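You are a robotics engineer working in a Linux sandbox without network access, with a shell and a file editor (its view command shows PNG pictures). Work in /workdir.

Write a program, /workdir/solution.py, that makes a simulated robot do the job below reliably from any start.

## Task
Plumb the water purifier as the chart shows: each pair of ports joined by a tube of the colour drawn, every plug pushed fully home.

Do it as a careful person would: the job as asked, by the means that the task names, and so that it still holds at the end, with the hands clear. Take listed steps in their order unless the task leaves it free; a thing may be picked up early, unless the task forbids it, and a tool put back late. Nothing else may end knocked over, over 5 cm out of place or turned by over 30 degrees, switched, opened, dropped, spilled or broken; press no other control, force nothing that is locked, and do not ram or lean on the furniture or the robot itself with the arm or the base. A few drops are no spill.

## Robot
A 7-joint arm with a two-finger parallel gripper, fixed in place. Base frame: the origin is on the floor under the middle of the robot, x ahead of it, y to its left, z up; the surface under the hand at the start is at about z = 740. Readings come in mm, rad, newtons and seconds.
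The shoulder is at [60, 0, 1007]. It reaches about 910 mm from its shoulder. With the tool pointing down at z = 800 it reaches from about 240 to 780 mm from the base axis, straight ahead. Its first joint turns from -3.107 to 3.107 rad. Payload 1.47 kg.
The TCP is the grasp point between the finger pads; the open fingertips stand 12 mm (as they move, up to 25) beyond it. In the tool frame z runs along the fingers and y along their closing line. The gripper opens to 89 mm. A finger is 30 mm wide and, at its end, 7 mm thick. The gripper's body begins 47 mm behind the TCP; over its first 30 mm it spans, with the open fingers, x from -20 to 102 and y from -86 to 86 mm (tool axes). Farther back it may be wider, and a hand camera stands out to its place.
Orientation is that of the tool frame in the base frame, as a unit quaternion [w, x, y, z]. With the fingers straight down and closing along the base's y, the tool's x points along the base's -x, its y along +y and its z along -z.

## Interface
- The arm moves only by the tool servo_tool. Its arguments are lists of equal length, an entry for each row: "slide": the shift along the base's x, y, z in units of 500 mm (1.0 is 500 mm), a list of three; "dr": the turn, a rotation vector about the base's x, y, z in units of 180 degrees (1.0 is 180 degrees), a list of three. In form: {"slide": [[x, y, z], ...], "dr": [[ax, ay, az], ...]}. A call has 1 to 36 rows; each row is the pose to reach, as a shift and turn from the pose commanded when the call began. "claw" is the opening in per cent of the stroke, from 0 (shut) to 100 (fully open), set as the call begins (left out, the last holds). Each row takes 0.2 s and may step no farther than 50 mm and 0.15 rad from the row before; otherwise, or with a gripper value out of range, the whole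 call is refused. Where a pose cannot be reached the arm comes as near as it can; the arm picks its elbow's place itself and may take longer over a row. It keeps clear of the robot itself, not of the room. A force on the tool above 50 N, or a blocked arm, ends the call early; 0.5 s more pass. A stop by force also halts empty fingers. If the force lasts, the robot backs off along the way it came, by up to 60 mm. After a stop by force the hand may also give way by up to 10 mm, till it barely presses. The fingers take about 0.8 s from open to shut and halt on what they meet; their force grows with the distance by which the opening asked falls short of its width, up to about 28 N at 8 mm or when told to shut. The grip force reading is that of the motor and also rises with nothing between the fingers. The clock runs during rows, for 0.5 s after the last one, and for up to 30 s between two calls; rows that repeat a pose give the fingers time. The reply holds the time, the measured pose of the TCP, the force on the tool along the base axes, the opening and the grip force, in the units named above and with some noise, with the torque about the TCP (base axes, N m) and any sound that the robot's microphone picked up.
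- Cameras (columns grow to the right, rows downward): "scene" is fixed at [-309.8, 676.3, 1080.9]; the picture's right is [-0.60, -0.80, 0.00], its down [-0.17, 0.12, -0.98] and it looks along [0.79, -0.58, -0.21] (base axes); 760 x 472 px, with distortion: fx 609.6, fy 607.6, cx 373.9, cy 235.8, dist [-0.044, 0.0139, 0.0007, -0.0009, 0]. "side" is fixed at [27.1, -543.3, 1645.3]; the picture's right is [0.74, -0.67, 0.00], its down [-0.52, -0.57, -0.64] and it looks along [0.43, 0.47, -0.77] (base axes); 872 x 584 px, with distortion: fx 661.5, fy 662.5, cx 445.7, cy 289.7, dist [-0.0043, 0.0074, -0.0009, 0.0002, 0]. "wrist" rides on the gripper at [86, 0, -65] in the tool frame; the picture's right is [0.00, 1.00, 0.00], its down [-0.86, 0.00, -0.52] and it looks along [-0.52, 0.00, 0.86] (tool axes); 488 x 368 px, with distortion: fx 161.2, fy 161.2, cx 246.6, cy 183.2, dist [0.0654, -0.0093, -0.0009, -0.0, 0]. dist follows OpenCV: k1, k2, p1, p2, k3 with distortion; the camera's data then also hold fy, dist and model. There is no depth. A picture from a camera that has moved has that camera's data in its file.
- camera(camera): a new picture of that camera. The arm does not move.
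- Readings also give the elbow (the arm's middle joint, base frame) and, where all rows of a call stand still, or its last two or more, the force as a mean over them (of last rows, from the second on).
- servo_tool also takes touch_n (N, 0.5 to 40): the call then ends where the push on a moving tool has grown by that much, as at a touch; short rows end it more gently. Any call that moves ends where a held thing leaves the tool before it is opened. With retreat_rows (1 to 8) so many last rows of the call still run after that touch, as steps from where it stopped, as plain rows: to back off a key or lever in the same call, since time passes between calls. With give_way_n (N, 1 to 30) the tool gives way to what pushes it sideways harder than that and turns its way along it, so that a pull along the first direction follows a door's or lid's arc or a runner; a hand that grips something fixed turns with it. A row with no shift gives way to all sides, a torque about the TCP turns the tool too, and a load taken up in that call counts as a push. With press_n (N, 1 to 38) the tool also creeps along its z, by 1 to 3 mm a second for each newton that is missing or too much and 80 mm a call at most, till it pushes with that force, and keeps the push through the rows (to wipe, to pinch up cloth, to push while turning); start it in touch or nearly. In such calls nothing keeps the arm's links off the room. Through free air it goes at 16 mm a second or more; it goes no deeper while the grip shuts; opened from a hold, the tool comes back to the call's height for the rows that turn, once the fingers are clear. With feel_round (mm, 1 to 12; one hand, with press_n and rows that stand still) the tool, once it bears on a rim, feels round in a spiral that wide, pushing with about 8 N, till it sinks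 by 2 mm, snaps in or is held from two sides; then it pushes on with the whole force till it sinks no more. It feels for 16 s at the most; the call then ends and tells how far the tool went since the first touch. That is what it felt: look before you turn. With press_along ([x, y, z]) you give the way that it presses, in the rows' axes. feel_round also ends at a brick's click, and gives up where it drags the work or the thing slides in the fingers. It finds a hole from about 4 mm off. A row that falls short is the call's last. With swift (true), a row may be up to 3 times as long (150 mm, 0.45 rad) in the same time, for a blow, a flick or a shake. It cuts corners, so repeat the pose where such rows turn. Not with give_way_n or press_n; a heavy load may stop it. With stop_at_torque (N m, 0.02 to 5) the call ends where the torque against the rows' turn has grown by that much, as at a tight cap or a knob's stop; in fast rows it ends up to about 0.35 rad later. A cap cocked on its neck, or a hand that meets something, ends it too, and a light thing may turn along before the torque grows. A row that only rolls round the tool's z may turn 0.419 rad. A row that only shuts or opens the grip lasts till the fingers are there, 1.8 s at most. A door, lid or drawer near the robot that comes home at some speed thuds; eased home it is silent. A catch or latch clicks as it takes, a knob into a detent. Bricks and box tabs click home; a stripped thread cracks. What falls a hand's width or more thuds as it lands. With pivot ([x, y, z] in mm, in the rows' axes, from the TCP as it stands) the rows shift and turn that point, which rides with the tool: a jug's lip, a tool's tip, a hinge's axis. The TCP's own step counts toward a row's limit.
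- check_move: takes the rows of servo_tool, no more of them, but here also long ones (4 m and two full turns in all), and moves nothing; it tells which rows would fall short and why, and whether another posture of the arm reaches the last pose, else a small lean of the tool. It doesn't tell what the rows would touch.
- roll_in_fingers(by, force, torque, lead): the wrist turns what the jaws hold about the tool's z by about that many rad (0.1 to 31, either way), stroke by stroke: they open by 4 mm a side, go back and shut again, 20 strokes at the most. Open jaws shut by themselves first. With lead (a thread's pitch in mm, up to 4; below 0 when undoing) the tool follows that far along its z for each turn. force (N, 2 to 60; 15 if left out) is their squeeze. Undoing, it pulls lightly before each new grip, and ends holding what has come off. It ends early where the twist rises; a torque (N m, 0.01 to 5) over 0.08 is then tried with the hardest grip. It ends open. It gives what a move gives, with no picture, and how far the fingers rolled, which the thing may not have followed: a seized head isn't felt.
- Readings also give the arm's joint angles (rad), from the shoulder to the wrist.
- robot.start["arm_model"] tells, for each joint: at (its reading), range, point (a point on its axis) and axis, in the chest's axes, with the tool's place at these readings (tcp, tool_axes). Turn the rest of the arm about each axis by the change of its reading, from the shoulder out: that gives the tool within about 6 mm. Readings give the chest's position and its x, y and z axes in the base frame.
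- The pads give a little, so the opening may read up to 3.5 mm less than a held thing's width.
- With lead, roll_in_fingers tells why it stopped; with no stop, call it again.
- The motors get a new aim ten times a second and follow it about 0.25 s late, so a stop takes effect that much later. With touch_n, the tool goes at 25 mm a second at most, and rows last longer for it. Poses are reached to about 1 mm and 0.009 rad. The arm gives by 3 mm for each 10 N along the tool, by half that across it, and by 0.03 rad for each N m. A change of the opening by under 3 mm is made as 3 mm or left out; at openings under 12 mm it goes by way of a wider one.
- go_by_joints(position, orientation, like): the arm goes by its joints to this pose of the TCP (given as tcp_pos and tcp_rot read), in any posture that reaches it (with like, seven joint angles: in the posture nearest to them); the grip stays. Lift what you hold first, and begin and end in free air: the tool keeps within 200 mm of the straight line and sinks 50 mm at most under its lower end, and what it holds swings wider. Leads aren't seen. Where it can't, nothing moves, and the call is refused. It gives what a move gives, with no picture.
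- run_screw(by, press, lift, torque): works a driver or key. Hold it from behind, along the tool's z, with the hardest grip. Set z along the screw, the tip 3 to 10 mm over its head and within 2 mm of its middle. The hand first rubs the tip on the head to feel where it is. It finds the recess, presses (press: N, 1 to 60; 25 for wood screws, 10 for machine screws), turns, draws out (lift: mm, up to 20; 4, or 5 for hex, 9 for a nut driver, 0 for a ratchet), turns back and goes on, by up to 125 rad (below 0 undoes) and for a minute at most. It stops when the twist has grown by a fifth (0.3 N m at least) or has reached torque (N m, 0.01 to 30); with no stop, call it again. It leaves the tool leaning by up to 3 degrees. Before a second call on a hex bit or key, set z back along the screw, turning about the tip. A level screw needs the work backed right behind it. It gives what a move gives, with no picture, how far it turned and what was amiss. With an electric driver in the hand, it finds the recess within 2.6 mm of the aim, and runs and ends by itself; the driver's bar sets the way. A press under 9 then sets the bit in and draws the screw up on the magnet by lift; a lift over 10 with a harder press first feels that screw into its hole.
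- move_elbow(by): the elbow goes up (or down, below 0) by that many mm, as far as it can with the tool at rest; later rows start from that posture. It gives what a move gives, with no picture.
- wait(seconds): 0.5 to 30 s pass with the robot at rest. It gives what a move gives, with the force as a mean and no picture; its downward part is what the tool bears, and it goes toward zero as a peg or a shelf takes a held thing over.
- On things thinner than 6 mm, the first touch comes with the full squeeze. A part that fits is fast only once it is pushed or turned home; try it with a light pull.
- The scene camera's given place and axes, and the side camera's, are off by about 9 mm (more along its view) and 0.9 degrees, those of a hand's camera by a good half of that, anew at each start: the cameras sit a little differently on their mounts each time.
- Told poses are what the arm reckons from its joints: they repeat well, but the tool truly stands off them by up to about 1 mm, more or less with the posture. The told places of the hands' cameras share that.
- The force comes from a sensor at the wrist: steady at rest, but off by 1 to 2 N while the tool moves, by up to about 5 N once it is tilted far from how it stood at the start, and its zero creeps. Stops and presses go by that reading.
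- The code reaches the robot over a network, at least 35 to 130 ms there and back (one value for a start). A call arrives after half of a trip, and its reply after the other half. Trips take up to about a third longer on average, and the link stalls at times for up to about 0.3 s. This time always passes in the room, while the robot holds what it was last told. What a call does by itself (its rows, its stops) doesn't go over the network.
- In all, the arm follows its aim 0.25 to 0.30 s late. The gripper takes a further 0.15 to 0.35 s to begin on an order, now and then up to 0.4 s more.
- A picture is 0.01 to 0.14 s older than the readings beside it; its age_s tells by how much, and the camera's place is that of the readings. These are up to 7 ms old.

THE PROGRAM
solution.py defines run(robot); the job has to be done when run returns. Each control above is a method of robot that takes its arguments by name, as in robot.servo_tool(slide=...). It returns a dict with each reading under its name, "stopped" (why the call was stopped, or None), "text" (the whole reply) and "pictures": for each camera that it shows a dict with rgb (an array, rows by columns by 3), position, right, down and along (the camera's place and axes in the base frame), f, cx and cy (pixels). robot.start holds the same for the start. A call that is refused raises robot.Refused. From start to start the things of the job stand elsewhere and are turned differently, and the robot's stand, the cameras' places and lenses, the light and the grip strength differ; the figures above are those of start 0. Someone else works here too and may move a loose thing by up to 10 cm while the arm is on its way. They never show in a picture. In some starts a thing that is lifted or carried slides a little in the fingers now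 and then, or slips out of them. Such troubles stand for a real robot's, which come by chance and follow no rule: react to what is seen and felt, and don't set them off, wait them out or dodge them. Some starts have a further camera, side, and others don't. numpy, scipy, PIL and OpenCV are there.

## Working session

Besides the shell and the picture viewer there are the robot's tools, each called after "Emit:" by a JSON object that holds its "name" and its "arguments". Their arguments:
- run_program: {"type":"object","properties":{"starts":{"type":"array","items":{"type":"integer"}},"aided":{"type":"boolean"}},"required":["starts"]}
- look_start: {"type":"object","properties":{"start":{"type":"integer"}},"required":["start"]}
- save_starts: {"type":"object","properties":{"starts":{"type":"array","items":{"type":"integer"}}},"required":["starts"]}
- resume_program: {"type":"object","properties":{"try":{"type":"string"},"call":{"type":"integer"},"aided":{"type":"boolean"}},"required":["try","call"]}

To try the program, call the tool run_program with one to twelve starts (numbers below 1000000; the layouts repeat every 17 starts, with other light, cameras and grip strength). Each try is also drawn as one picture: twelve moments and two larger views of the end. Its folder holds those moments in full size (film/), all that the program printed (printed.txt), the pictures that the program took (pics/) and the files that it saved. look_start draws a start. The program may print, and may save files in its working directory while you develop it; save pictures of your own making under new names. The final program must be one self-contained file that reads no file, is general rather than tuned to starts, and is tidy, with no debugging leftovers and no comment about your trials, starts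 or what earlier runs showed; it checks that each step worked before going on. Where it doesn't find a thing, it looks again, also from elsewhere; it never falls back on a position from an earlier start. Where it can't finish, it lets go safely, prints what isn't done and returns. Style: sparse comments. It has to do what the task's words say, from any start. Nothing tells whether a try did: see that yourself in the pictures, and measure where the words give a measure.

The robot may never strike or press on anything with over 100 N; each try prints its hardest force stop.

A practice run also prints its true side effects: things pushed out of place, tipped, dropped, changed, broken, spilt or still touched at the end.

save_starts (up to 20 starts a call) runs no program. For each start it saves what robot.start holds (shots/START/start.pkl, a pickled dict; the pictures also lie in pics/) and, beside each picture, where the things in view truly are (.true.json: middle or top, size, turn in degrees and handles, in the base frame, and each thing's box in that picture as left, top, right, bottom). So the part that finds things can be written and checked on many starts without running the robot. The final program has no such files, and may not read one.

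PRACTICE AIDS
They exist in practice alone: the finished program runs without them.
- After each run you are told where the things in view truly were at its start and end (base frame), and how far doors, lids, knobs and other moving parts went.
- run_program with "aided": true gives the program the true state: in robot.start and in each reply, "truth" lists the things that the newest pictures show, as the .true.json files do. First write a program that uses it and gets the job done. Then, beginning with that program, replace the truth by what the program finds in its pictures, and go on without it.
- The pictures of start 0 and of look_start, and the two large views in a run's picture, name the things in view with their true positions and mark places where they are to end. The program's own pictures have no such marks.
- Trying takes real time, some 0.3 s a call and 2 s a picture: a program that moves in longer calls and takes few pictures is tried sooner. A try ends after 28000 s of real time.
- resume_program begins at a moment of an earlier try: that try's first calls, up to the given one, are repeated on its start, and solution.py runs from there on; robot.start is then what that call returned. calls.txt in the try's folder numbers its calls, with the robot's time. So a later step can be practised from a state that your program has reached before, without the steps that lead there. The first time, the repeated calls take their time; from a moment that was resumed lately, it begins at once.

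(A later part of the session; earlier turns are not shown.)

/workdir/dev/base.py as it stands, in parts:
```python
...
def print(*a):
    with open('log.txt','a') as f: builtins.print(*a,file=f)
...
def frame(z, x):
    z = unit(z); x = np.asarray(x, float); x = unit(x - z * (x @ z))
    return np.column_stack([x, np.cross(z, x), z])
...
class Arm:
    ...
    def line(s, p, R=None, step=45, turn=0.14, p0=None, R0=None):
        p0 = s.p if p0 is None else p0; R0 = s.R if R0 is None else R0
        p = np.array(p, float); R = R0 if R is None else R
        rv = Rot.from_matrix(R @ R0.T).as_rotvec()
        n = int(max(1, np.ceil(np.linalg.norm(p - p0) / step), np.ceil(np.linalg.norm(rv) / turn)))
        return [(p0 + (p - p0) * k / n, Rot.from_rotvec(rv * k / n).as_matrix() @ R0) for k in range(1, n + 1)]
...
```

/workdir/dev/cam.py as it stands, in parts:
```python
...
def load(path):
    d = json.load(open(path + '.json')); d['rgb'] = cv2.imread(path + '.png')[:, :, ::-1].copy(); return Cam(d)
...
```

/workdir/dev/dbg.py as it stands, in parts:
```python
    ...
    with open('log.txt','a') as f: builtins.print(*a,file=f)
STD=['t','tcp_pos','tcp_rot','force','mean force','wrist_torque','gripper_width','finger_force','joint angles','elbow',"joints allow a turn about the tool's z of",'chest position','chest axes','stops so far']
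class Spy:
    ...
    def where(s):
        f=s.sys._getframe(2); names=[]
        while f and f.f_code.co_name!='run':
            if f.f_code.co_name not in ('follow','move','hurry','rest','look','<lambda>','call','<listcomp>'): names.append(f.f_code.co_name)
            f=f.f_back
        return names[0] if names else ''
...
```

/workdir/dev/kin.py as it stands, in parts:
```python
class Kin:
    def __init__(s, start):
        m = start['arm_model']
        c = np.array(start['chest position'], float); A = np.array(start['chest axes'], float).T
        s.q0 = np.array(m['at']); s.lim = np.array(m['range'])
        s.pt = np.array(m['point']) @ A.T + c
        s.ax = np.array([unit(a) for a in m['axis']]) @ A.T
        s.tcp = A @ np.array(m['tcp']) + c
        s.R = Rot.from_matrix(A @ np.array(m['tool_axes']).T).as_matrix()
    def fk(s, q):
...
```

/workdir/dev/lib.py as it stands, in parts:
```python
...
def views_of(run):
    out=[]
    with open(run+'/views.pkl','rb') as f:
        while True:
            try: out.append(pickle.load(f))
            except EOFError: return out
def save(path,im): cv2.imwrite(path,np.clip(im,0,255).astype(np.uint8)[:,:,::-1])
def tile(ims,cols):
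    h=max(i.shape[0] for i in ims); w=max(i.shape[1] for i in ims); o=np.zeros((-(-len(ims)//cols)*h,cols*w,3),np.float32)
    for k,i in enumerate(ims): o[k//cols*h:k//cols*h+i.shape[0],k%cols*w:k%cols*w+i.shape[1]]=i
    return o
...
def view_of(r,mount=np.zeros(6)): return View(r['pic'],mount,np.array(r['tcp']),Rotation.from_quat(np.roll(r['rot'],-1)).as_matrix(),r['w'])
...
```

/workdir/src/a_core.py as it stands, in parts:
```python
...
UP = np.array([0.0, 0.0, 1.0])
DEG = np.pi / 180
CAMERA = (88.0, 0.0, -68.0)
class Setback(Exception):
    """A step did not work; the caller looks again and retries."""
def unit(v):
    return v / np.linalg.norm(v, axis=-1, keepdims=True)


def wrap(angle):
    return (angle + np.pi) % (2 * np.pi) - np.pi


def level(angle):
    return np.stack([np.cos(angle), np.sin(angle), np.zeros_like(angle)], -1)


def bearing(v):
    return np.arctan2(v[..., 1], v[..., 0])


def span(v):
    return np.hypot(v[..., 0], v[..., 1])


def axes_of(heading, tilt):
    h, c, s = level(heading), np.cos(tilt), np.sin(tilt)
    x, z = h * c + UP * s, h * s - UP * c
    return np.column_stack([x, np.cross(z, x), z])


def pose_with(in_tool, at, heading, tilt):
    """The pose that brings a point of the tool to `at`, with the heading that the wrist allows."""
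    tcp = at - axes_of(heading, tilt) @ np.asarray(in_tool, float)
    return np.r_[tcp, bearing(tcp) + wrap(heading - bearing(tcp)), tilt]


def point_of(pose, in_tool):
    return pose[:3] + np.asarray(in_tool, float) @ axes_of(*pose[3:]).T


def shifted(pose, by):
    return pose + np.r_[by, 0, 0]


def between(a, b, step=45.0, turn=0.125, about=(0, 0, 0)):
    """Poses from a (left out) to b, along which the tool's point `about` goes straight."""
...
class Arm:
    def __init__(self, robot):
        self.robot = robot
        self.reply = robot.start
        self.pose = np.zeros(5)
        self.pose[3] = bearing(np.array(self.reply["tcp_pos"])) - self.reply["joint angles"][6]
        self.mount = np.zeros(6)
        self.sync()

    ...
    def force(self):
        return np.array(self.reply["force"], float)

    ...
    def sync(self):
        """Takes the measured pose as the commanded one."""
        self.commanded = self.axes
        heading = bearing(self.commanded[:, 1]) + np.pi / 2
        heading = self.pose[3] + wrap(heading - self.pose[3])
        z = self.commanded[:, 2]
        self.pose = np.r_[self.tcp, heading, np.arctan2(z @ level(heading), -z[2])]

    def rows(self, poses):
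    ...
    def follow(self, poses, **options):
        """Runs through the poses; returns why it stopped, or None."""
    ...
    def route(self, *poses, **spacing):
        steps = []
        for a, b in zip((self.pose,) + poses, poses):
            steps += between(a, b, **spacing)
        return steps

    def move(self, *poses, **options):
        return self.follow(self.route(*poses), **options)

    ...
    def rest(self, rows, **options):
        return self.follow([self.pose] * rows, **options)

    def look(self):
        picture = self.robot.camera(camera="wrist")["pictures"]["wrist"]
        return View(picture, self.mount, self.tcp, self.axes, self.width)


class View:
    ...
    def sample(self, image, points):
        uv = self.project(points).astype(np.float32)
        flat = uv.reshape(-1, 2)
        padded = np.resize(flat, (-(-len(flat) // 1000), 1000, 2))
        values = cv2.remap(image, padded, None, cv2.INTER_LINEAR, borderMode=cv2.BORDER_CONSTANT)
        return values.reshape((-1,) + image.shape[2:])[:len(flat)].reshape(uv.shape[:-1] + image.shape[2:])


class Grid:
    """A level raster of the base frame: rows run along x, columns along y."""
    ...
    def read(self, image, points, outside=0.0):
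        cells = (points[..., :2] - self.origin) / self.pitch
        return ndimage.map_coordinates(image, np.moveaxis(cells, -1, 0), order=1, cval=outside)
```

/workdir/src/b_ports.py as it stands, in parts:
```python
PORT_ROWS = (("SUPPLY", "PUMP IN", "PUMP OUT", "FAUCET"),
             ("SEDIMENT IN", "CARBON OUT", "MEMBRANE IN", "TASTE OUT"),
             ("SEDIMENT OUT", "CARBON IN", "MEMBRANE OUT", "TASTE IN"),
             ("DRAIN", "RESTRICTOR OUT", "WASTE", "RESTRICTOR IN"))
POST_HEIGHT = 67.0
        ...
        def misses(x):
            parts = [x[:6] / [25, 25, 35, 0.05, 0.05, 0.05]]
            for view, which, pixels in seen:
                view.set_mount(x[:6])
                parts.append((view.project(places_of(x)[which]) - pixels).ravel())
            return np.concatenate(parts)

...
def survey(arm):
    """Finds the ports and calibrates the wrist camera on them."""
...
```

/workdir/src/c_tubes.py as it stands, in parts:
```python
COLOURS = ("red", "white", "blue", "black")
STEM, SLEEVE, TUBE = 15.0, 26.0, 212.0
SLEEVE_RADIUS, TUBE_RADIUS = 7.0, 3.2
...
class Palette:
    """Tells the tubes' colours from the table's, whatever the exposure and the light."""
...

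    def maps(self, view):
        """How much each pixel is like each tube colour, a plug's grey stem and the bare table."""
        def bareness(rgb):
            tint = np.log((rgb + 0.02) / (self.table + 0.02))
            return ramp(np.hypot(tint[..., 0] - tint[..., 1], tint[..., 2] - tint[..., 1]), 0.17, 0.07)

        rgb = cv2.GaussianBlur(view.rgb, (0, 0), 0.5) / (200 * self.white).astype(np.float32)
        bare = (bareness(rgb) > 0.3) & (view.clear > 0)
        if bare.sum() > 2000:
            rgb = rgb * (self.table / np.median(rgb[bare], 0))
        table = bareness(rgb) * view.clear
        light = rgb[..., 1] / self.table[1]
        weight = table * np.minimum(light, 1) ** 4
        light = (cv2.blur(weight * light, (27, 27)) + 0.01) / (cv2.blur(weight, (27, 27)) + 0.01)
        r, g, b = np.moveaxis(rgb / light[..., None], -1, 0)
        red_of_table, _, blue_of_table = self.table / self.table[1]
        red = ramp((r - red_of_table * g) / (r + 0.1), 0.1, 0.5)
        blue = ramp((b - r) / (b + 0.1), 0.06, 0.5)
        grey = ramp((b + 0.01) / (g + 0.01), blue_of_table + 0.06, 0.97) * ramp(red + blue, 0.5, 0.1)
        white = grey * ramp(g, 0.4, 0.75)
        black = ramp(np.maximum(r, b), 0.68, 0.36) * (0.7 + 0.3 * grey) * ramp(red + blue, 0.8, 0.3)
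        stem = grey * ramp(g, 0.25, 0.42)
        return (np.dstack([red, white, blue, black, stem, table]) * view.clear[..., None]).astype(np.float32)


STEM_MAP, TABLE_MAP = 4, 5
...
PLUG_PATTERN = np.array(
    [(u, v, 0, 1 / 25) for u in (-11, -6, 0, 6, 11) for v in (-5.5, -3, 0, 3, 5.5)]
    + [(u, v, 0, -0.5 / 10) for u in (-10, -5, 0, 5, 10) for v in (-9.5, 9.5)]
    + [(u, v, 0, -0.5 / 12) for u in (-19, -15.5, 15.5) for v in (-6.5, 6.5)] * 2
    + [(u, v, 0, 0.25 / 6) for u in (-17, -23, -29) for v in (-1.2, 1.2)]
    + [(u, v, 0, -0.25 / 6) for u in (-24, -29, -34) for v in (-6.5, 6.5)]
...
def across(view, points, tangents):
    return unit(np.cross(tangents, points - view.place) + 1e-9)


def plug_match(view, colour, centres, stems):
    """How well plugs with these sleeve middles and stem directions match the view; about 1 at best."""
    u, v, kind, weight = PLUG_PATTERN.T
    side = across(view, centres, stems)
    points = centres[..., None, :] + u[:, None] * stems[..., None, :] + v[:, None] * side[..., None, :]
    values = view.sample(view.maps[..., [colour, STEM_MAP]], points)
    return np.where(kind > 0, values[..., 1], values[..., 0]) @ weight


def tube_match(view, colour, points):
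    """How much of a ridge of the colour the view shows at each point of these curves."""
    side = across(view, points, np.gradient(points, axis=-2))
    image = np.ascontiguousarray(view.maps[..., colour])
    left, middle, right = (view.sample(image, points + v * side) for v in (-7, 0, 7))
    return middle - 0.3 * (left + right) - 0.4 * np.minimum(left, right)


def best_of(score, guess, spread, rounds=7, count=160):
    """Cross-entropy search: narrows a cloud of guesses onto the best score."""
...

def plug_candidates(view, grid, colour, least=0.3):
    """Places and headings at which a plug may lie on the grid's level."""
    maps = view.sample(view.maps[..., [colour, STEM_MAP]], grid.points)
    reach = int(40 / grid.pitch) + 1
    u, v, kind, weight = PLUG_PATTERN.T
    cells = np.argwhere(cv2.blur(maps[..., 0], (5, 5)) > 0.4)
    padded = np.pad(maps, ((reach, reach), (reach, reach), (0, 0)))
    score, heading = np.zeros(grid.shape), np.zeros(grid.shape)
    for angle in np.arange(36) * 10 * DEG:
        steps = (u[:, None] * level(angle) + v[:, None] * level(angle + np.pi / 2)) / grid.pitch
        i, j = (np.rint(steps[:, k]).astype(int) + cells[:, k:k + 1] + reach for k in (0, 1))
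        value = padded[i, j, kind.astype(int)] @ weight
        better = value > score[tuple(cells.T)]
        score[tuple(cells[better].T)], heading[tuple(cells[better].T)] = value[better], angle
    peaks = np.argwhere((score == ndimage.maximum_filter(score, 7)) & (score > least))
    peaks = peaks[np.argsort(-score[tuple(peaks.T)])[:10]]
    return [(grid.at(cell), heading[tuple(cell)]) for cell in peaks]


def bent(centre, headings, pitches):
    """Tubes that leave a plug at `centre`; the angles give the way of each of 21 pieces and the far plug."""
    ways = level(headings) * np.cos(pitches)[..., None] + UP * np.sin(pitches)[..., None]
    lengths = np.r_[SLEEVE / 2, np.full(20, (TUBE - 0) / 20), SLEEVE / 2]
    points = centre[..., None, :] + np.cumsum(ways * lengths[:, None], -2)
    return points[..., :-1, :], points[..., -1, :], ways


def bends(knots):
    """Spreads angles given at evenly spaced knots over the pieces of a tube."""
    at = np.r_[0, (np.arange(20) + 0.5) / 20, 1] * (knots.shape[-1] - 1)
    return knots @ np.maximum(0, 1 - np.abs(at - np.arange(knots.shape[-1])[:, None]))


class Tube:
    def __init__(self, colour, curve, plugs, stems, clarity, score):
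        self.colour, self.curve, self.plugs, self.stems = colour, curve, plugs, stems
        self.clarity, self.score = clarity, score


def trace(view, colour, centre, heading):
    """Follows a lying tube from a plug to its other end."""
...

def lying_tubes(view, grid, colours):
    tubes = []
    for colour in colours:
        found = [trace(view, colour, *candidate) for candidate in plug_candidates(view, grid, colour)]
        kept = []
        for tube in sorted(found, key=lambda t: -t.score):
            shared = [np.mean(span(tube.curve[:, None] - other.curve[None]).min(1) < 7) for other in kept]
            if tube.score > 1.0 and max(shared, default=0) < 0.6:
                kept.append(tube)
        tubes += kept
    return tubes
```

```bash
cd /workdir
python3 - <<'E'
s=open('src/c_tubes.py').read()
s=s.replace('15.0, 26.0, 212.0','15.0, 26.0, 208.0').replace('(TUBE - 0) / 20','TUBE / 20')
a=s.index('def plug_match'); b=s.index('def tube_match')
s=s[:a]+'''def plug_match(view, colour, centres, stems):
    """How well plugs with these sleeve middles and stem directions match the view; 1.6 at best."""
    u, v, kind, weight = PLUG_PATTERN.T
    slant = np.abs((unit(centres - view.place) * stems).sum(-1, keepdims=True))
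    rim = np.interp(u, (-13, 13, 28), (-1, 1, 0.45)) * np.sqrt(np.maximum(SLEEVE_RADIUS ** 2 - v * v, 0))
    along = u + rim * np.minimum(slant / np.sqrt(1.001 - slant ** 2), 1.5)
    points = (centres[..., None, :] + along[..., None] * stems[..., None, :]
              + v[:, None] * across(view, centres, stems)[..., None, :])
    values = view.sample(np.dstack([view.maps[colour], view.maps[STEM_MAP]]), points)
    return np.where(kind > 0, values[..., 1], values[..., 0]) @ weight


'''+s[b:]
s=s.replace('''    image = np.ascontiguousarray(view.maps[..., colour])
    left, middle, right = (view.sample(image, points + v * side) for v in (-7, 0, 7))''','''    left, middle, right = (view.sample(view.maps[colour], points + v * side) for v in (-7, 0, 7))''')
s=s.replace('view.sample(view.maps[..., [colour, STEM_MAP]], grid.points)','view.sample(np.dstack([view.maps[colour], view.maps[STEM_MAP]]), grid.points)')
s=s.replace('''        return (np.dstack([red, white, blue, black, stem, table]) * view.clear[..., None]).astype(np.float32)''','''        return [cv2.GaussianBlur((m * view.clear).astype(np.float32), (0, 0), blur)
                for m in (red, white, blue, black, stem, table)]''').replace('def maps(self, view):','def maps(self, view, blur):')
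s=s.replace('least=0.3):\n    """Places','least=0.6):\n    """Places')
a=s.index('def lying_tubes')
s=s[:a]+'''def lying_tubes(view, grid, colours):
    """The tubes that lie on the table, the clearest first."""
    found = [trace(view, colour, *place) for colour in colours for place in plug_candidates(view, grid, colour)]
    tubes = []
    for tube in sorted(found, key=lambda t: -t.score):
        own = view.sample(view.clear, tube.curve) > 0.9
        for other in tubes:
            own &= span(tube.curve[:, None] - other.line[None]).min(1) > 6
        shown = view.sample(view.clear, tube.plugs + 10 * tube.stems) > 0.9
        side = across(view, tube.curve, np.gradient(tube.curve, axis=0))
        on_table = np.max([view.sample(view.maps[TABLE_MAP], tube.curve + v * side) for v in (-14, 14)], 0)
        shares_plug = any(span(tube.plugs[:, None] - other.plugs[None]).min() < 9 for other in tubes)
        if (own.sum() >= 8 and not shares_plug and shown.any() and tube.clarity[shown].min() > 0.45
                and tube.clarity.max() > 0.8 and on_table[own].mean() > 0.5
                and np.percentile(tube_match(view, tube.colour, tube.curve)[own], 25) > 0.2):
            tubes.append(tube)
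    for tube, other in itertools.permutations(tubes, 2):
        apart = span(tube.line[:, None] - other.line[None]).min(1)
        if apart.min() < 3:
            mine, theirs = (view.sample(view.maps[t.colour], tube.line[apart < 3]).mean() for t in (tube, other))
            tube.covered += 0.4 if tube.colour == other.colour else float(theirs + 0.15 * (tube.colour != 3) > mine)
    return tubes


def lying_plug(view, colour, centre, stem):
    """Refines a lying plug's place from close by."""
    def shape(x):
        return centre + np.c_[x[:, :2], np.zeros(len(x))], level(bearing(stem) + x[:, 2])

    def score(x):
        centres, stems = shape(x)
        return plug_match(view, colour, centres, stems) - 0.001 * (x[:, :2] ** 2).sum(1) - x[:, 2] ** 2

    x, clarity = best_of(score, np.zeros(3), np.array([3, 3, 0.1]))
    return *(part[0] for part in shape(x[None])), clarity


def swung(points, about, angles):
    """Turns each row of points about the upright through `about`."""
    shape = (-1,) + (1,) * (points.ndim - 2)
    turn = np.exp(1j * angles).reshape(shape) * ((points - about)[..., 0] + 1j * (points - about)[..., 1])
    return np.stack([about[0] + turn.real, about[1] + turn.imag, points[..., 2]], -1)


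def standing_tube(view, colour, port):
    """The free plug of a tube that rises from a port and droops to an unknown side."""
    droop = 90 * DEG - 110 * DEG * (1 - np.linspace(1, 0, 6) ** 2.1)

    def shape(x):
        headings = x[:, :1] + bends(np.c_[np.zeros(len(x)), x[:, 1:3]])
        pitches = bends(droop[None]) + bends(np.c_[np.zeros(len(x)), x[:, 3:]])
        curve, far, ways = bent(np.tile(port + UP * SLEEVE / 2, (len(x), 1)), headings, pitches)
        return curve, far, ways[:, -1]

    def score(x):
        curve, far, stem = shape(x)
        prior = (x[:, 1:] ** 2) @ [0.5, 0.3, 1, 1, 0.5] + (x[:, 5] - x[:, 4]) ** 2
        return 2 * tube_match(view, colour, curve[:, 3:]).mean(1) + plug_match(view, colour, far, stem) - prior

    sides = np.arange(0, 360, 1.5) * DEG
    scan = np.max([score(np.c_[sides, np.tile([0, 0, sag, sag, sag], (len(sides), 1))])
                   for sag in (-0.15, 0, 0.15)], 0)
    peaks = np.flatnonzero(scan == ndimage.maximum_filter1d(scan, 15, mode="wrap"))
    spread = np.array([0.08, 0.15, 0.25, 0.12, 0.12, 0.15])
    x, value = max((best_of(score, np.r_[sides[k], np.zeros(5)], spread, rounds=10, count=320)
                    for k in peaks[np.argsort(-scan[peaks])[:4]]), key=lambda fit: fit[1])
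    curve, far, stem = (part[0] for part in shape(x[None]))
    return far, stem, value


def hanging_plug(views, colour, port, centre, stem):
    """Triangulates a free plug, which may swing round the port between views; gives it as last seen."""
    def shape(x):
        pitch = np.arcsin(stem[2]) + x[:, 4:5]
        stems = level(bearing(stem) + x[:, 3]) * np.cos(pitch) + UP * np.sin(pitch)
        return centre + x[:, :3] @ [level(bearing(stem)), level(bearing(stem) + np.pi / 2), UP], stems

    def score(x):
        centres, stems = shape(x)
        total = -(x[:, :5] ** 2) @ [1e-4, 2e-5, 1e-4, 0.5, 1]
        for k, view in enumerate(views):
            drift = x[:, 5 + k] if k < len(views) - 1 else np.zeros(len(x))
            at, way = swung(centres, port, drift), swung(stems, np.zeros(3), drift)
            neck = at[:, None] - np.arange(20, 50, 7)[:, None] * way[:, None]
            total += plug_match(view, colour, at, way) + 0.4 * tube_match(view, colour, neck).mean(1) - 2 * drift ** 2
        return total / len(views)

    spread = np.r_[7, 9, 7, 0.08, 0.08, np.full(len(views) - 1, 0.04)]
    x, _ = best_of(score, 0 * spread, spread, rounds=8, count=600)
    x, clarity = best_of(score, x, spread / 4, rounds=8, count=300)
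    return *(part[0] for part in shape(x[None])), clarity


'''
s=s.replace('''        self.clarity, self.score = clarity, score
''','''        self.clarity, self.score, self.covered = clarity, score, 0.0
        knots = np.vstack([plugs[0] + 28 * stems[0], curve, plugs[1] + 28 * stems[1]])
        length = np.r_[0, np.cumsum(span(np.diff(knots, axis=0)))]
        self.line = np.stack([np.interp(np.linspace(0, length[-1], 146), length, k) for k in knots.T], -1)
''')
open('src/c_tubes.py','w').write(s)
E
cat > tmp/t.py <<'E'
exec(open('dev/lib.py').read())
import time
for e in (1.8,2.1,2.4):
    droop = 90 * DEG - 110 * DEG * (1 - np.linspace(1, 0, 6) ** e); c,f,w=bent(np.array([[0,0,820.]]),np.zeros((1,22)),bends(droop[None])); print(e,f+7.5*w[0,-1],c[0,:,2].max())
ims=[]
for r in sorted(glob.glob('runs/016_*')):
    L=views_of(r); ports,mount=pickle.load(open(r+'/ports.pkl','rb')); V=[view_of(l,mount) for l in L]
    pal=Palette(V[:-1],ports); c=np.mean(list(ports.values()),0)
    for i,side in ((-6,1),(-2,-1)):
        t0=time.time(); v=V[i]; v.maps=pal.maps(v,0.3)
        T=lying_tubes(v,Grid(c+[30,side*370,-60],300,190,1.5),range(4))
        tr=np.array([t['centre'] for t in L[i]['truth'] if 'plug' in t['name']])
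        print(r[-2:],side,round(time.time()-t0,1),*['%s %.1f c%.1f %s'%(COLOURS[t.colour][:3],t.score,t.covered,[round(float(e),1) for p,s in zip(t.plugs,t.stems) for e in [span(tr-(p+7.5*s)).min()] if e<12]) for t in T],sep=' | ')
E
python3 tmp/t.py
```

```text
1.8 [[185.52   0.   882.84]] 906.6060935963956
2.1 [[189.47   0.   871.4 ]] 898.8585893291671
2.4 [[192.42   0.   861.91]] 892.534526652951
18 | 1 | 2.2 | whi 3.3 c1.0 [1.3, 1.1] | red 3.3 c0.0 [0.5, 1.0] | whi 3.2 c0.0 [2.0, 1.2] | blu 2.1 c0.0 []
18 | -1 | 2.2 | whi 3.5 c0.0 [1.9, 1.4] | blu 3.3 c0.0 [1.5, 0.6] | bla 2.3 c0.0 [] | bla 2.0 c1.0 []
20 | 1 | 2.2 | red 3.5 c0.0 [1.3, 0.9] | whi 3.5 c0.0 [0.8, 1.3] | whi 2.9 c0.0 [0.6, 1.1] | blu 2.4 c1.0 []
20 | -1 | 1.5 | whi 3.5 c0.0 [2.0, 2.0] | blu 3.4 c0.0 [2.2, 2.3] | bla 2.7 c0.0 [] | bla 2.5 c0.0 []
26 | 1 | 2.5 | whi 3.4 c0.4 [1.8, 0.5] | whi 3.3 c0.4 [1.8, 2.1] | red 3.3 c1.0 [1.4, 1.2] | blu 2.8 c1.0 []
26 | -1 | 2.2 | whi 3.5 c0.0 [1.6, 1.8] | blu 3.4 c0.0 [1.7, 1.2] | bla 2.5 c0.0 [] | bla 1.5 c0.0 []
29 | 1 | 2.0 | red 3.3 c0.0 [2.4, 2.4] | whi 3.2 c0.0 [3.2, 2.5] | whi 3.1 c0.0 [1.6, 1.9] | blu 1.6 c0.0 []
29 | -1 | 1.7 | bla 2.4 c2.0 [] | bla 2.2 c2.0 [] | blu 1.9 c0.0 [1.4, 10.3] | whi 1.9 c0.0 []
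31 | 1 | 1.6 | whi 3.4 c0.0 [2.0, 1.9] | whi 3.2 c0.0 [1.6, 1.9] | red 3.1 c0.0 [1.9, 1.7] | blu 2.5 c1.0 []
31 | -1 | 1.8 | whi 3.4 c0.0 [1.8, 1.9] | blu 3.1 c0.0 [1.6, 2.4] | bla 2.4 c0.0 [] | bla 2.3 c0.0 []
32 | 1 | 2.1 | whi 3.5 c0.0 [1.4, 1.5] | red 3.4 c0.0 [1.0, 1.2] | whi 3.4 c0.0 [1.6, 1.5] | blu 2.7 c0.0 []
32 | -1 | 2.2 | whi 3.5 c0.0 [2.5, 2.6] | blu 3.4 c0.0 [1.6, 2.0] | bla 2.3 c0.4 [] | bla 2.2 c0.4 []
```

```bash
cd /workdir && sed -i 's/np.linspace(1, 0, 6) \*\* 2.1/np.linspace(1, 0, 6) ** 1.8/' src/c_tubes.py && cat > src/d_room.py <<'E'
def hand_points(opening):
    """Points all over the hand and the wrist, in the tool's frame."""
    def fill(*ranges):
        return list(itertools.product(*(np.linspace(*r) for r in ranges)))

    w, back = opening / 2, 13 * (opening / 89) ** 2
    half = (fill((-15, 15, 6), (w, w + 7, 3), (12 - back, 25 - back, 3))
            + fill((-15, 15, 3), (w, w + 14, 2), (-23 - back, 10 - back, 4))
            + [(x, w + 20 + 28 * u, -25 - 20 * u) for x in (-10, 10) for u in np.linspace(0, 1, 5)])
    body = (fill((-20, 32, 4), (-53, 53, 7), (-47, -70, 2)) + fill((-60, 34, 5), (-45, 45, 5), (-85, -157, 4))
            + [(x, y, z) for y in (-15, 15) for x, z in ((98, -71), (110, -92), (89, -104), (77, -85), (55, -95))]
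            + [(50 * np.cos(a), 50 * np.sin(a), z) for a in np.arange(10) * 36 * DEG for z in (-185, -220, -255, -290)])
    return np.vstack([half, np.array(half) * [1, -1, 1], body])


class Room:
    """What stands on the table, as upright prisms: the distance to each one's outline, and its top."""

    def __init__(self, ports):
        self.ports = ports
        places = np.array(list(ports.values()))
        self.centre = places.mean(0)
        self.table = self.centre[2] - POST_HEIGHT
        self.grid = Grid(np.r_[550, self.centre[1], self.table], 450, 800, 2.0)
        self.bare = np.zeros(self.grid.shape, bool)
        ahead = unit(ports["TASTE OUT"] + ports["TASTE IN"] - ports["SEDIMENT IN"] - ports["SEDIMENT OUT"])
        self.ahead, self.left = ahead, np.cross(UP, ahead)
        x, y = (self.grid.points - self.centre) @ ahead, (self.grid.points - self.centre) @ self.left
        at = dict(zip(ports, (places - self.centre) @ np.array([ahead, self.left]).T))

        def around(names, near, far, wide):
            (x0, y0), (x1, y1) = np.min([at[n] for n in names], 0), np.max([at[n] for n in names], 0)
            return (x > x0 - near) & (x < x1 + far) & (y > y0 - wide) & (y < y1 + wide)

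        self.plate = around(ports, 34, 30, 31)
        parts = around(PORT_ROWS[1] + PORT_ROWS[2], 28, 32, 0) | around(("PUMP IN", "PUMP OUT"), -12, -12, 25)
        parts |= around(("RESTRICTOR OUT", "RESTRICTOR IN"), 0, 0, 10)
        for name in ports:
            parts |= around([name], 25, -8, 17) | (span(self.grid.points - ports[name]) < 11)
        self.board = [self.prism(self.plate, 9), self.prism(parts, POST_HEIGHT - 1)]
        self.behind = x > max(p[0] for p in at.values()) + 45
        self.chart, self.arches, self.margin = [], [], None

    def prism(self, outline, height):
        distance = cv2.distanceTransform((~outline).astype(np.uint8), cv2.DIST_L2, 5)
        return distance * self.grid.pitch, self.table + height

    def strokes(self, lines, radius):
        image = np.zeros(self.grid.shape, np.uint8)
        cells = [np.rint((line[:, :2] - self.grid.origin) / self.grid.pitch)[:, ::-1].astype(np.int32) for line in lines]
        distance, _ = self.prism(cv2.polylines(image, cells, False, 1) > 0, 0)
        return np.maximum(distance - radius, 0)

    def take_in(self, view):
        """Notes the bare table in a view. What hides the table behind the purifier is the leaning chart."""
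        self.bare |= view.sample(view.maps[TABLE_MAP], self.grid.points) > 0.5
        disc = cv2.getStructuringElement(cv2.MORPH_ELLIPSE, (25, 25))
        table = cv2.morphologyEx(cv2.medianBlur(self.bare.astype(np.uint8), 5), cv2.MORPH_CLOSE, disc) > 0
        self.margin, _ = self.prism(~table | self.plate, 0)
        chart = self.behind & ~table
        depth = ndimage.maximum_filter1d(np.cumsum(chart, 0) * self.grid.pitch, 41, axis=1)
        self.chart = [self.prism(chart & (depth > 0.6 * (top - 55)), top) for top in (50, 100, 155, 210, 265)]

    def add_arch(self, first, second):
        self.arches.append((self.strokes([np.array([first, second])], 8), self.centre[2] + 108))

    def clutter(self, tubes):
        if not tubes:
            return []
        sleeves = [np.array([p - 6 * s, p + 6 * s]) for tube in tubes for p, s in zip(tube.plugs, tube.stems)]
        return [(self.strokes([tube.line for tube in tubes], TUBE_RADIUS), self.table + 10),
                (self.strokes(sleeves, SLEEVE_RADIUS), self.table + 15)]

    def cells(self, points):
        cells = np.rint((points[..., :2] - self.grid.origin) / self.grid.pitch).astype(int)
        return tuple(np.moveaxis(np.clip(cells, 0, np.array(self.grid.shape) - 1), -1, 0))

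    def gap_of(self, points, prisms):
        cells, z = self.cells(points), points[..., 2]
        return min((np.hypot(distance[cells], np.maximum(z - top, 0)).min() for distance, top in prisms), default=999.0)

    def gap(self, poses, hand, prisms=None):
        """The least distance between the hand at these poses and the prisms; by default the fixed things."""
        points = np.array([point_of(pose, hand) for pose in poses])
        return self.gap_of(points, self.board + self.chart if prisms is None else prisms)


class Posture:
    """Foresees the joints: along a path the servo takes the least joint motion."""

    def __init__(self, start):
        model, chest = start["arm_model"], np.array(start["chest axes"], float)
        self.zero, self.limits = np.array(model["at"]), np.array(model["range"])
        self.points = np.array(model["point"]) @ chest + start["chest position"]
        self.axes = unit(np.array(model["axis"]) @ chest)
        self.tcp = np.array(model["tcp"]) @ chest + start["chest position"]
        self.tool = (np.array(model["tool_axes"]) @ chest).T
        self.skews = np.cross(np.eye(3), self.axes[:, None])

    def chain(self, joints):
        angles = (joints - self.zero)[:, None, None]
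        turns = np.eye(3) + np.sin(angles) * self.skews + (1 - np.cos(angles)) * self.skews @ self.skews
        R, t, points, axes = np.eye(3), np.zeros(3), np.empty((7, 3)), np.empty((7, 3))
        for i in range(7):
            points[i], axes[i] = R @ self.points[i] + t, R @ self.axes[i]
            R = R @ turns[i]
            t = points[i] - R @ self.points[i]
        return R @ self.tcp + t, R @ self.tool, points, axes

    def solve(self, joints, pose, rounds, upright=False):
        wanted = axes_of(*pose[3:])
        for _ in range(rounds):
            tcp, R, points, axes = self.chain(joints)
            E = wanted @ R.T
            error = np.r_[(pose[:3] - tcp) / 300, (E[2, 1] - E[1, 2]) / 2, (E[0, 2] - E[2, 0]) / 2, (E[1, 0] - E[0, 1]) / 2]
            J = np.vstack([np.cross(axes, tcp - points).T / 300, axes.T])
            J[:, 2] *= not upright
            step = J.T @ np.linalg.solve(J @ J.T + 1e-4 * np.eye(6), error)
            joints = joints + step * min(1, 0.5 / (np.abs(step).max() + 1e-9))
        return joints, np.linalg.norm(error), points

    def upright(self, pose):
        """The joints for a pose with the elbow on top, or None."""
        guess = np.array([bearing(pose), 0, 0, 1.9, 0, 1.2, bearing(pose) - pose[3]])
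        joints, error, _ = self.solve(guess, pose, 14, upright=True)
        return joints if error < 0.003 and self.slack(joints) > 0 else None

    def slack(self, joints):
        reach = np.linalg.norm(np.diff(self.chain(joints)[2][[1, 5]], axis=0))
        return min(np.min(joints - self.limits[:, 0]) - 0.08, np.min(self.limits[:, 1] - joints) - 0.08,
                   2.9 - joints[3], (638 - reach) / 100)

    def along(self, joints, poses, room):
        """The least room that the joints have along a path; below 0 it cannot be followed."""
        least = 1.0
        for pose in poses:
            before = joints
            joints, error, points = self.solve(joints, pose, 3)
            forearm = points[5] + np.linspace(0, 1, 4)[:, None] * (points[3] - points[5])
            least = min(least, self.slack(joints), 0.6 - np.abs(joints - before).max(), 1 - error / 0.01,
                        (room.gap_of(forearm, room.board + room.chart) - 65) / 30, (forearm[:, 2].min() - room.table - 70) / 30)
            if least < 0:
                break
        return least


E
cat > src/e_job.py <<'E'
# The chart: colour, the port that takes the first plug, the port that takes the second.
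LINKS = (("black", "DRAIN", "RESTRICTOR OUT"), ("black", "WASTE", "RESTRICTOR IN"),
         ("white", "SEDIMENT OUT", "CARBON IN"), ("blue", "MEMBRANE OUT", "TASTE IN"),
         ("red", "SEDIMENT IN", "SUPPLY"), ("white", "CARBON OUT", "PUMP IN"),
         ("white", "MEMBRANE IN", "PUMP OUT"), ("blue", "TASTE OUT", "FAUCET"))

# A plug is held by the fingers' corner, slanting across them, so that it can be both
# lifted off the table and pushed straight down.
SLANT = 50 * DEG
UPRIGHT = SLANT - 90 * DEG
HELD_STEM = np.array([np.cos(SLANT), 0, np.sin(SLANT)])
HELD_DEPTH = np.array([np.sin(SLANT), 0, -np.cos(SLANT)])
CORNER, FINGERTIP, PUSHER = np.array([-15.0, 0, 25]), np.array([0.0, 0, 25]), np.array([-3.0, 0, 25])
TABLE_GRIP = CORNER + 3 * HELD_STEM + 6 * HELD_DEPTH
AIR_GRIP = CORNER + 2 * HELD_STEM + 9 * HELD_DEPTH
TO_TIP = SLEEVE / 2 + STEM
PUSH_TILT = -20 * DEG
DOWN = [0, 0, -1]


def claw_for(opening):
    return float(min(100, opening / 0.888))


class Job:
    def __init__(self, robot):
        self.robot, self.arm, self.posture = robot, Arm(robot), Posture(robot.start)
        self.ports, views = survey(self.arm)
        self.room, self.palette = Room(self.ports), Palette(views, self.ports)
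        for view in views:
            view.maps = self.palette.maps(view, 0.3)
            self.room.take_in(view)
        self.height = self.room.centre[2] + 165
        self.todo = list(LINKS)
        self.misses = []

    # Moving about

    def look(self, blur=0.3):
        view = self.arm.look()
        view.maps = self.palette.maps(view, blur)
        return view

    def joints(self):
        return np.array(self.arm.reply["joint angles"], float)

    def slack(self, poses):
        return self.posture.along(self.joints(), poses, self.room)

    def in_reach(self, poses):
        stride = -(-len(poses) // 36)
        return "would fall short" not in self.robot.check_move(**self.arm.rows(poses[::-stride][::-1])[1])["text"]

    def go(self, poses, **options):
        stopped = self.arm.follow(poses, **options)
        if stopped or np.linalg.norm(self.arm.tcp - poses[-1][:3]) > 6:
            raise Setback(f"a move ended early: {stopped}")

    def ways_to(self, start, goal, **spacing):
        """Paths that pass over everything on the table, the shortest first."""
        hand = hand_points(89)
        for height, pulled_in in itertools.product((self.height, self.height + 70), (0, 1)):
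            corners = [np.r_[pose[:2], max(pose[2], height), pose[3:]] for pose in (start, goal)]
            if pulled_in:
                middle = (corners[0] + corners[1]) / 2
                corners.insert(1, np.r_[middle[:2] * 480 / span(middle), middle[2:4], 0])
            corners = [start] + corners + [goal]
            legs = [between(a, b, **spacing) for a, b in zip(corners, corners[1:]) if np.abs(a - b).max() > 1e-6]
            if self.room.gap(sum(legs[1:-1], corners[1:-1]), hand, self.room.chart) > 5:
                yield sum(legs, [start])

    def travel(self, goal, **options):
        for second_try in (False, True):
            for way in self.ways_to(self.arm.pose, goal, step=70, turn=0.22):
                if self.slack(way) > 0:
                    return self.go(way[1:] + way[-1:], swift=True, **options)
            self.rise()
            self.straighten(always=True)
        raise Setback("no way to a pose")

    def rise(self):
        if self.arm.pose[2] < self.height - 2:
            self.arm.move(np.r_[self.arm.pose[:2], self.height, self.arm.pose[3:]])

    def straighten(self, always=False):
        """Brings the elbow back on top, since it wanders as the hand turns."""
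        joints = self.posture.upright(self.arm.pose)
        if joints is not None and np.abs(joints - self.joints()).max() > (0.1 if always else 0.55):
            self.arm.repose(joints)

    def side_of(self, point):
        return np.sign((point - self.room.centre) @ self.room.left)

    # Choosing a tube

    def view_side(self, side, attempt):
        ahead, out, above = ((30, 345, 250), (30, 440, 250), (-40, 290, 230), (120, 330, 270))[attempt % 4]
        spot = self.room.centre + ahead * self.room.ahead + side * out * self.room.left
        for nearer in (0, 50, 100, 150):
            pose = pose_with(CAMERA, spot - nearer * level(bearing(spot)) + UP * above,
                             bearing(self.room.left * -side), 7 * DEG)
            if self.posture.upright(pose) is not None:
                break
        self.travel(pose, claw=100)
        self.straighten()
        view = self.look()
        self.room.take_in(view)
        colours = {COLOURS.index(link[0]) for link in self.todo}
        return lying_tubes(view, Grid(np.r_[spot[:2], self.room.table + 7], 330, 260, 1.5), colours)

    def grips(self, centre, stem, clutter):
        """Ways to take a lying plug for plugging in, as (cost, pose, opening), the best first."""
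        options = []
        for askew, opening in ((0, 30), (0, 21), (10, 27), (-10, 27), (20, 31), (-20, 31)):
            pose = pose_with(TABLE_GRIP, centre, bearing(stem) + askew * DEG, SLANT)
            fixed = self.room.gap([pose, self.hover(pose)], hand_points(opening))
            loose = min(self.room.gap([pose], hand_points(w), clutter) for w in (14, opening))
            if fixed > 4 and loose > 0.5:
                cost = 0.4 * abs(askew) + (opening < 25) + max(0, 12 - fixed) + 3 * max(0, 4 - loose)
                cost += 0.5 * max(0, 10 - self.room.gap([pose], hand_points(opening), self.room.arches))
                options.append((cost, pose, opening))
        return sorted(options, key=lambda option: option[0])

    @staticmethod
    def hover(pose):
        return shifted(pose, 50 * UP - 55 * np.sin(pose[4]) * level(pose[3]))

    def crowding(self, port, heading, grip):
        """What it costs to work at a port with this heading, for the finished tubes in the way."""
        poses = [pose_with(grip, port + UP * 17, heading, UPRIGHT), pose_with(PUSHER, port + UP * 28, heading, PUSH_TILT)]
        if self.room.gap(poses, hand_points(25), self.room.chart) < 10:
            return 1000
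        hand = hand_points(20)
        gaps = [self.room.gap(poses, hand[k::8], self.room.arches) for k in range(8)]
        return np.mean([3 * max(0, 12 - gap) for gap in gaps])

    def first_headings(self, link):
        """Headings for the first plug; the tube then droops away from the hand, best over the table."""
        port = self.ports[link[1]]
        inward = bearing(self.room.left * -self.side_of(port))
        options = [(self.crowding(port, inward + turn * DEG, TABLE_GRIP) + cost, inward + turn * DEG)
                   for turn, cost in ((0, 0), (15, 3), (-15, 3), (180, 10), (165, 13), (195, 13))]
        return sorted(options)[:2]

    def carry_path(self, grip, port, heading):
        """From a lying plug to above its port: up, stem down beside the purifier, then round and over."""
        side = self.side_of(grip[:3])
        beside = self.room.centre + side * 290 * self.room.left - 30 * self.room.ahead
        lifted = shifted(grip, 55 * UP + 10 * level(grip[3]))
        above = pose_with(TABLE_GRIP, np.r_[port[:2], self.height - 10], heading, UPRIGHT)
        upright = pose_with(TABLE_GRIP, np.r_[(beside[:2] + grip[:2]) / 2, self.height - 10], grip[3], UPRIGHT)
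        upright[3] = grip[3]
        near = shifted(above, (port[2] + TO_TIP + 14 - self.height + 10) * UP)
        corners = [grip, lifted, upright, above, near]
        return [between(a, b, about=TABLE_GRIP) for a, b in zip(corners, corners[1:])]

    def plan_fetch(self, tube, link, clutter):
        options = []
        for centre, stem, clarity in zip(tube.plugs, tube.stems, tube.clarity):
            doubt = 25 * sum(span(centre - miss) < 12 for miss in self.misses) + 20 * max(0, 1 - clarity)
            if clarity > 0.6:
                options += [(cost + doubt + extra, centre, stem, pose, opening, heading)
                            for cost, pose, opening in self.grips(centre, stem, clutter)
                            for extra, heading in self.first_headings(link)]
        plans = []
        for cost, centre, stem, pose, opening, heading in sorted(options, key=lambda option: option[0]):
            if plans and cost > min(plan[0] for plan in plans):
                break
            legs = self.carry_path(pose, self.ports[link[1]], heading)
            if cost > 60 or self.room.gap(sum(legs[:3], []), hand_points(14)) < 4:
                continue
            for way in self.ways_to(self.arm.pose, self.hover(pose), step=70, turn=0.22):
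                path = way + between(way[-1], pose) + sum(legs, [])
                slack = self.slack(path)
                if slack > 0 and self.in_reach(path[1:]):
                    plans.append((cost + 40 * max(0, 0.25 - slack), centre, stem, pose, opening, heading))
                    break
        return min(plans, key=lambda plan: plan[0], default=None)

    def choose(self, tubes):
        """The tube to take next, its link and the plan for it; no plan if it has to be laid out first."""
        choices = []
        for tube in tubes:
            links = [link for link in self.todo if link[0] == COLOURS[tube.colour]]
            if links:
                far = [self.side_of(self.ports[link[1]]) != self.side_of(tube.plugs.mean(0)) for link in links]
                link = links[int(np.argmin(far))]
                cost = 100 * tube.covered + 60 * min(far) + 2 * self.todo.index(link) + 30 * (tube.clarity.min() < 0.45)
                choices.append((cost, tube, link))
        best = None
        for cost, tube, link in sorted(choices, key=lambda choice: choice[0]):
            if best is None or cost < best[0]:
                plan = self.plan_fetch(tube, link, self.room.clutter([t for t in tubes if t is not tube]))
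                cost += plan[0] if plan else 65 + 25 * sum(span(tube.plugs - miss).min() < 12 for miss in self.misses)
                if best is None or cost < best[0]:
                    best = (cost, tube, link, plan)
        return best[1:] if best else None

    # Taking a lying tube

    def close_on(self, pose, opening, least, most, above=22):
        self.go(self.arm.route(shifted(pose, above * UP)), claw=claw_for(opening))
        if self.arm.follow(self.arm.route(pose, step=6), touch_n=5) and self.arm.tcp[2] > pose[2] + 2.5:
            raise Setback("the fingers met something on the way down")
        self.arm.rest(1, claw=0)
        if not least < self.arm.width < most:
            raise Setback(f"the fingers closed to {self.arm.width:.0f} mm")

    def find_again(self, colour, centre, stem):
        found, way, clarity = lying_plug(self.look(0.9), colour, centre, stem)
        if clarity < 0.55 or span(found - centre) > 7:
            raise Setback("the plug is no longer where it lay")
        return found, way

    def lay_out(self, tube, others):
        """Moves a tube with upright fingers to where one of its plugs can be taken."""
        clutter = self.room.clutter(others)
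        holds = []
        for end, back, opening in itertools.product((0, 1), (15, 60, 80, 110, 145), (30, 22)):
            line = tube.line[::-1] if end else tube.line
            k = round(back / 2)
            spot, way = np.r_[line[k, :2], self.room.table + 1.2], unit(line[k - 4] - line[k + 4])
            for flip in (0, np.pi):
                pose = pose_with(FINGERTIP, spot, bearing(way) + flip, 0)
                fixed = self.room.gap([pose], hand_points(opening))
                loose = min(self.room.gap([pose], hand_points(w), clutter) for w in (6, 14, opening))
                if fixed > 3 and loose > 0.5 and self.posture.upright(pose) is not None:
                    cost = 0.1 * back + max(0, 12 - fixed) + 3 * max(0, 4 - loose) + (opening < 25)
                    cost += 25 * sum(span(spot - miss) < 12 for miss in self.misses) + 10 * (tube.clarity[end] < 0.6)
                    holds.append((cost, pose, opening, way, back, end))
        for _, pose, opening, way, back, end in sorted(holds, key=lambda hold: hold[0])[:12]:
            path = self.plan_lay_down(pose, way, back, clutter)
            if path:
                break
        else:
            self.misses.append(tube.plugs[0])
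            raise Setback("a tube cannot be reached")
        self.misses.append(pose[:3])
        self.travel(self.hover(pose), claw=claw_for(opening + 20))
        view = self.look(0.9)
        side = np.cross(UP, way)
        stretch = point_of(pose, FINGERTIP) + UP * 4 + np.arange(-20, 21, 5)[:, None] * way
        shifts = np.arange(-6, 6.1, 0.5)
        match = tube_match(view, tube.colour, stretch + shifts[:, None, None] * side).mean(1)
        if match.max() < 0.2:
            raise Setback("the tube is no longer where it lay")
        self.close_on(shifted(pose, side * shifts[np.argmax(match - 0.005 * shifts ** 2)]), opening, 3, 17)
        self.go(path)
        self.arm.rest(1, claw=claw_for(30))
        self.rise()

    def plan_lay_down(self, hold, way, back, clutter):
        """A path that takes a tube, held `back` from its tip, to a free place that suits the arm."""
        room = self.room
        spots = room.grid.points[::20, ::20][room.margin[::20, ::20] > 45] + 7 * UP
        spots = spots[(span(spots - hold[:3]) < 380) & (span(spots) > 330)]
        turns = np.arange(-180, 180, 20) * DEG
        stems = level(bearing(way) + turns)
        lines = spots[:, None, None] - np.arange(-28, 265, 15)[:, None] * stems[None, :, None]
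        margin = room.margin[room.cells(lines)]
        apart = clutter[0][0][room.cells(lines)] if clutter else np.full(margin.shape, 99.0)
        cost = (0.04 * span(spots - hold[:3])[:, None] + 6 * np.abs(turns) + 0.05 * np.abs(span(spots) - 520)[:, None]
                + 0.2 * np.maximum(0, 90 - margin[..., :12].min(-1)) + 25 * (apart.min(-1) < 10))
        cost[(margin.min(-1) < 30) | (apart[..., :5].min(-1) < 35) | (span(lines).min(-1) < 280)] = np.inf
        for i, j in np.array(np.unravel_index(np.argsort(cost, axis=None), cost.shape)).T[:250]:
            if cost[i, j] == np.inf:
                break
            grips = self.grips(spots[i], stems[j], clutter)
            joints = self.posture.upright(grips[0][1]) if grips and grips[0][0] < 1 else None
            if joints is None or self.posture.slack(joints) < 0.35:
                continue
            down = pose_with(FINGERTIP, spots[i] - (back - 15) * stems[j] - 5 * UP, 0, 0)
            down[3] = hold[3] + turns[j]
            lift, slide = (175, 60) if back < 100 else (110, 0)
            corners = [hold, shifted(hold, 40 * UP), shifted(hold, lift * UP),
                       shifted(down, lift * UP - slide * stems[j]), shifted(down, 25 * UP), down]
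            path = sum((between(a, b, step=30) for a, b in zip(corners, corners[1:])), [])
            if abs(down[3] - bearing(down)) > 165 * DEG or room.gap(path, hand_points(22)) < 3:
                continue
            for approach in self.ways_to(self.arm.pose, hold, step=70, turn=0.22):
                if self.slack(approach + path) > 0:
                    return path
        return None

    # Plugging in

    def slid(self, colour, grip):
        """How far the held plug sticks out beyond its planned place."""
        if not 11 < self.arm.width < 16.5:
            raise Setback("the plug left the fingers")
        view, axes = self.look(0.6), self.arm.axes
        shifts = np.arange(-14, 14.1, 0.5)
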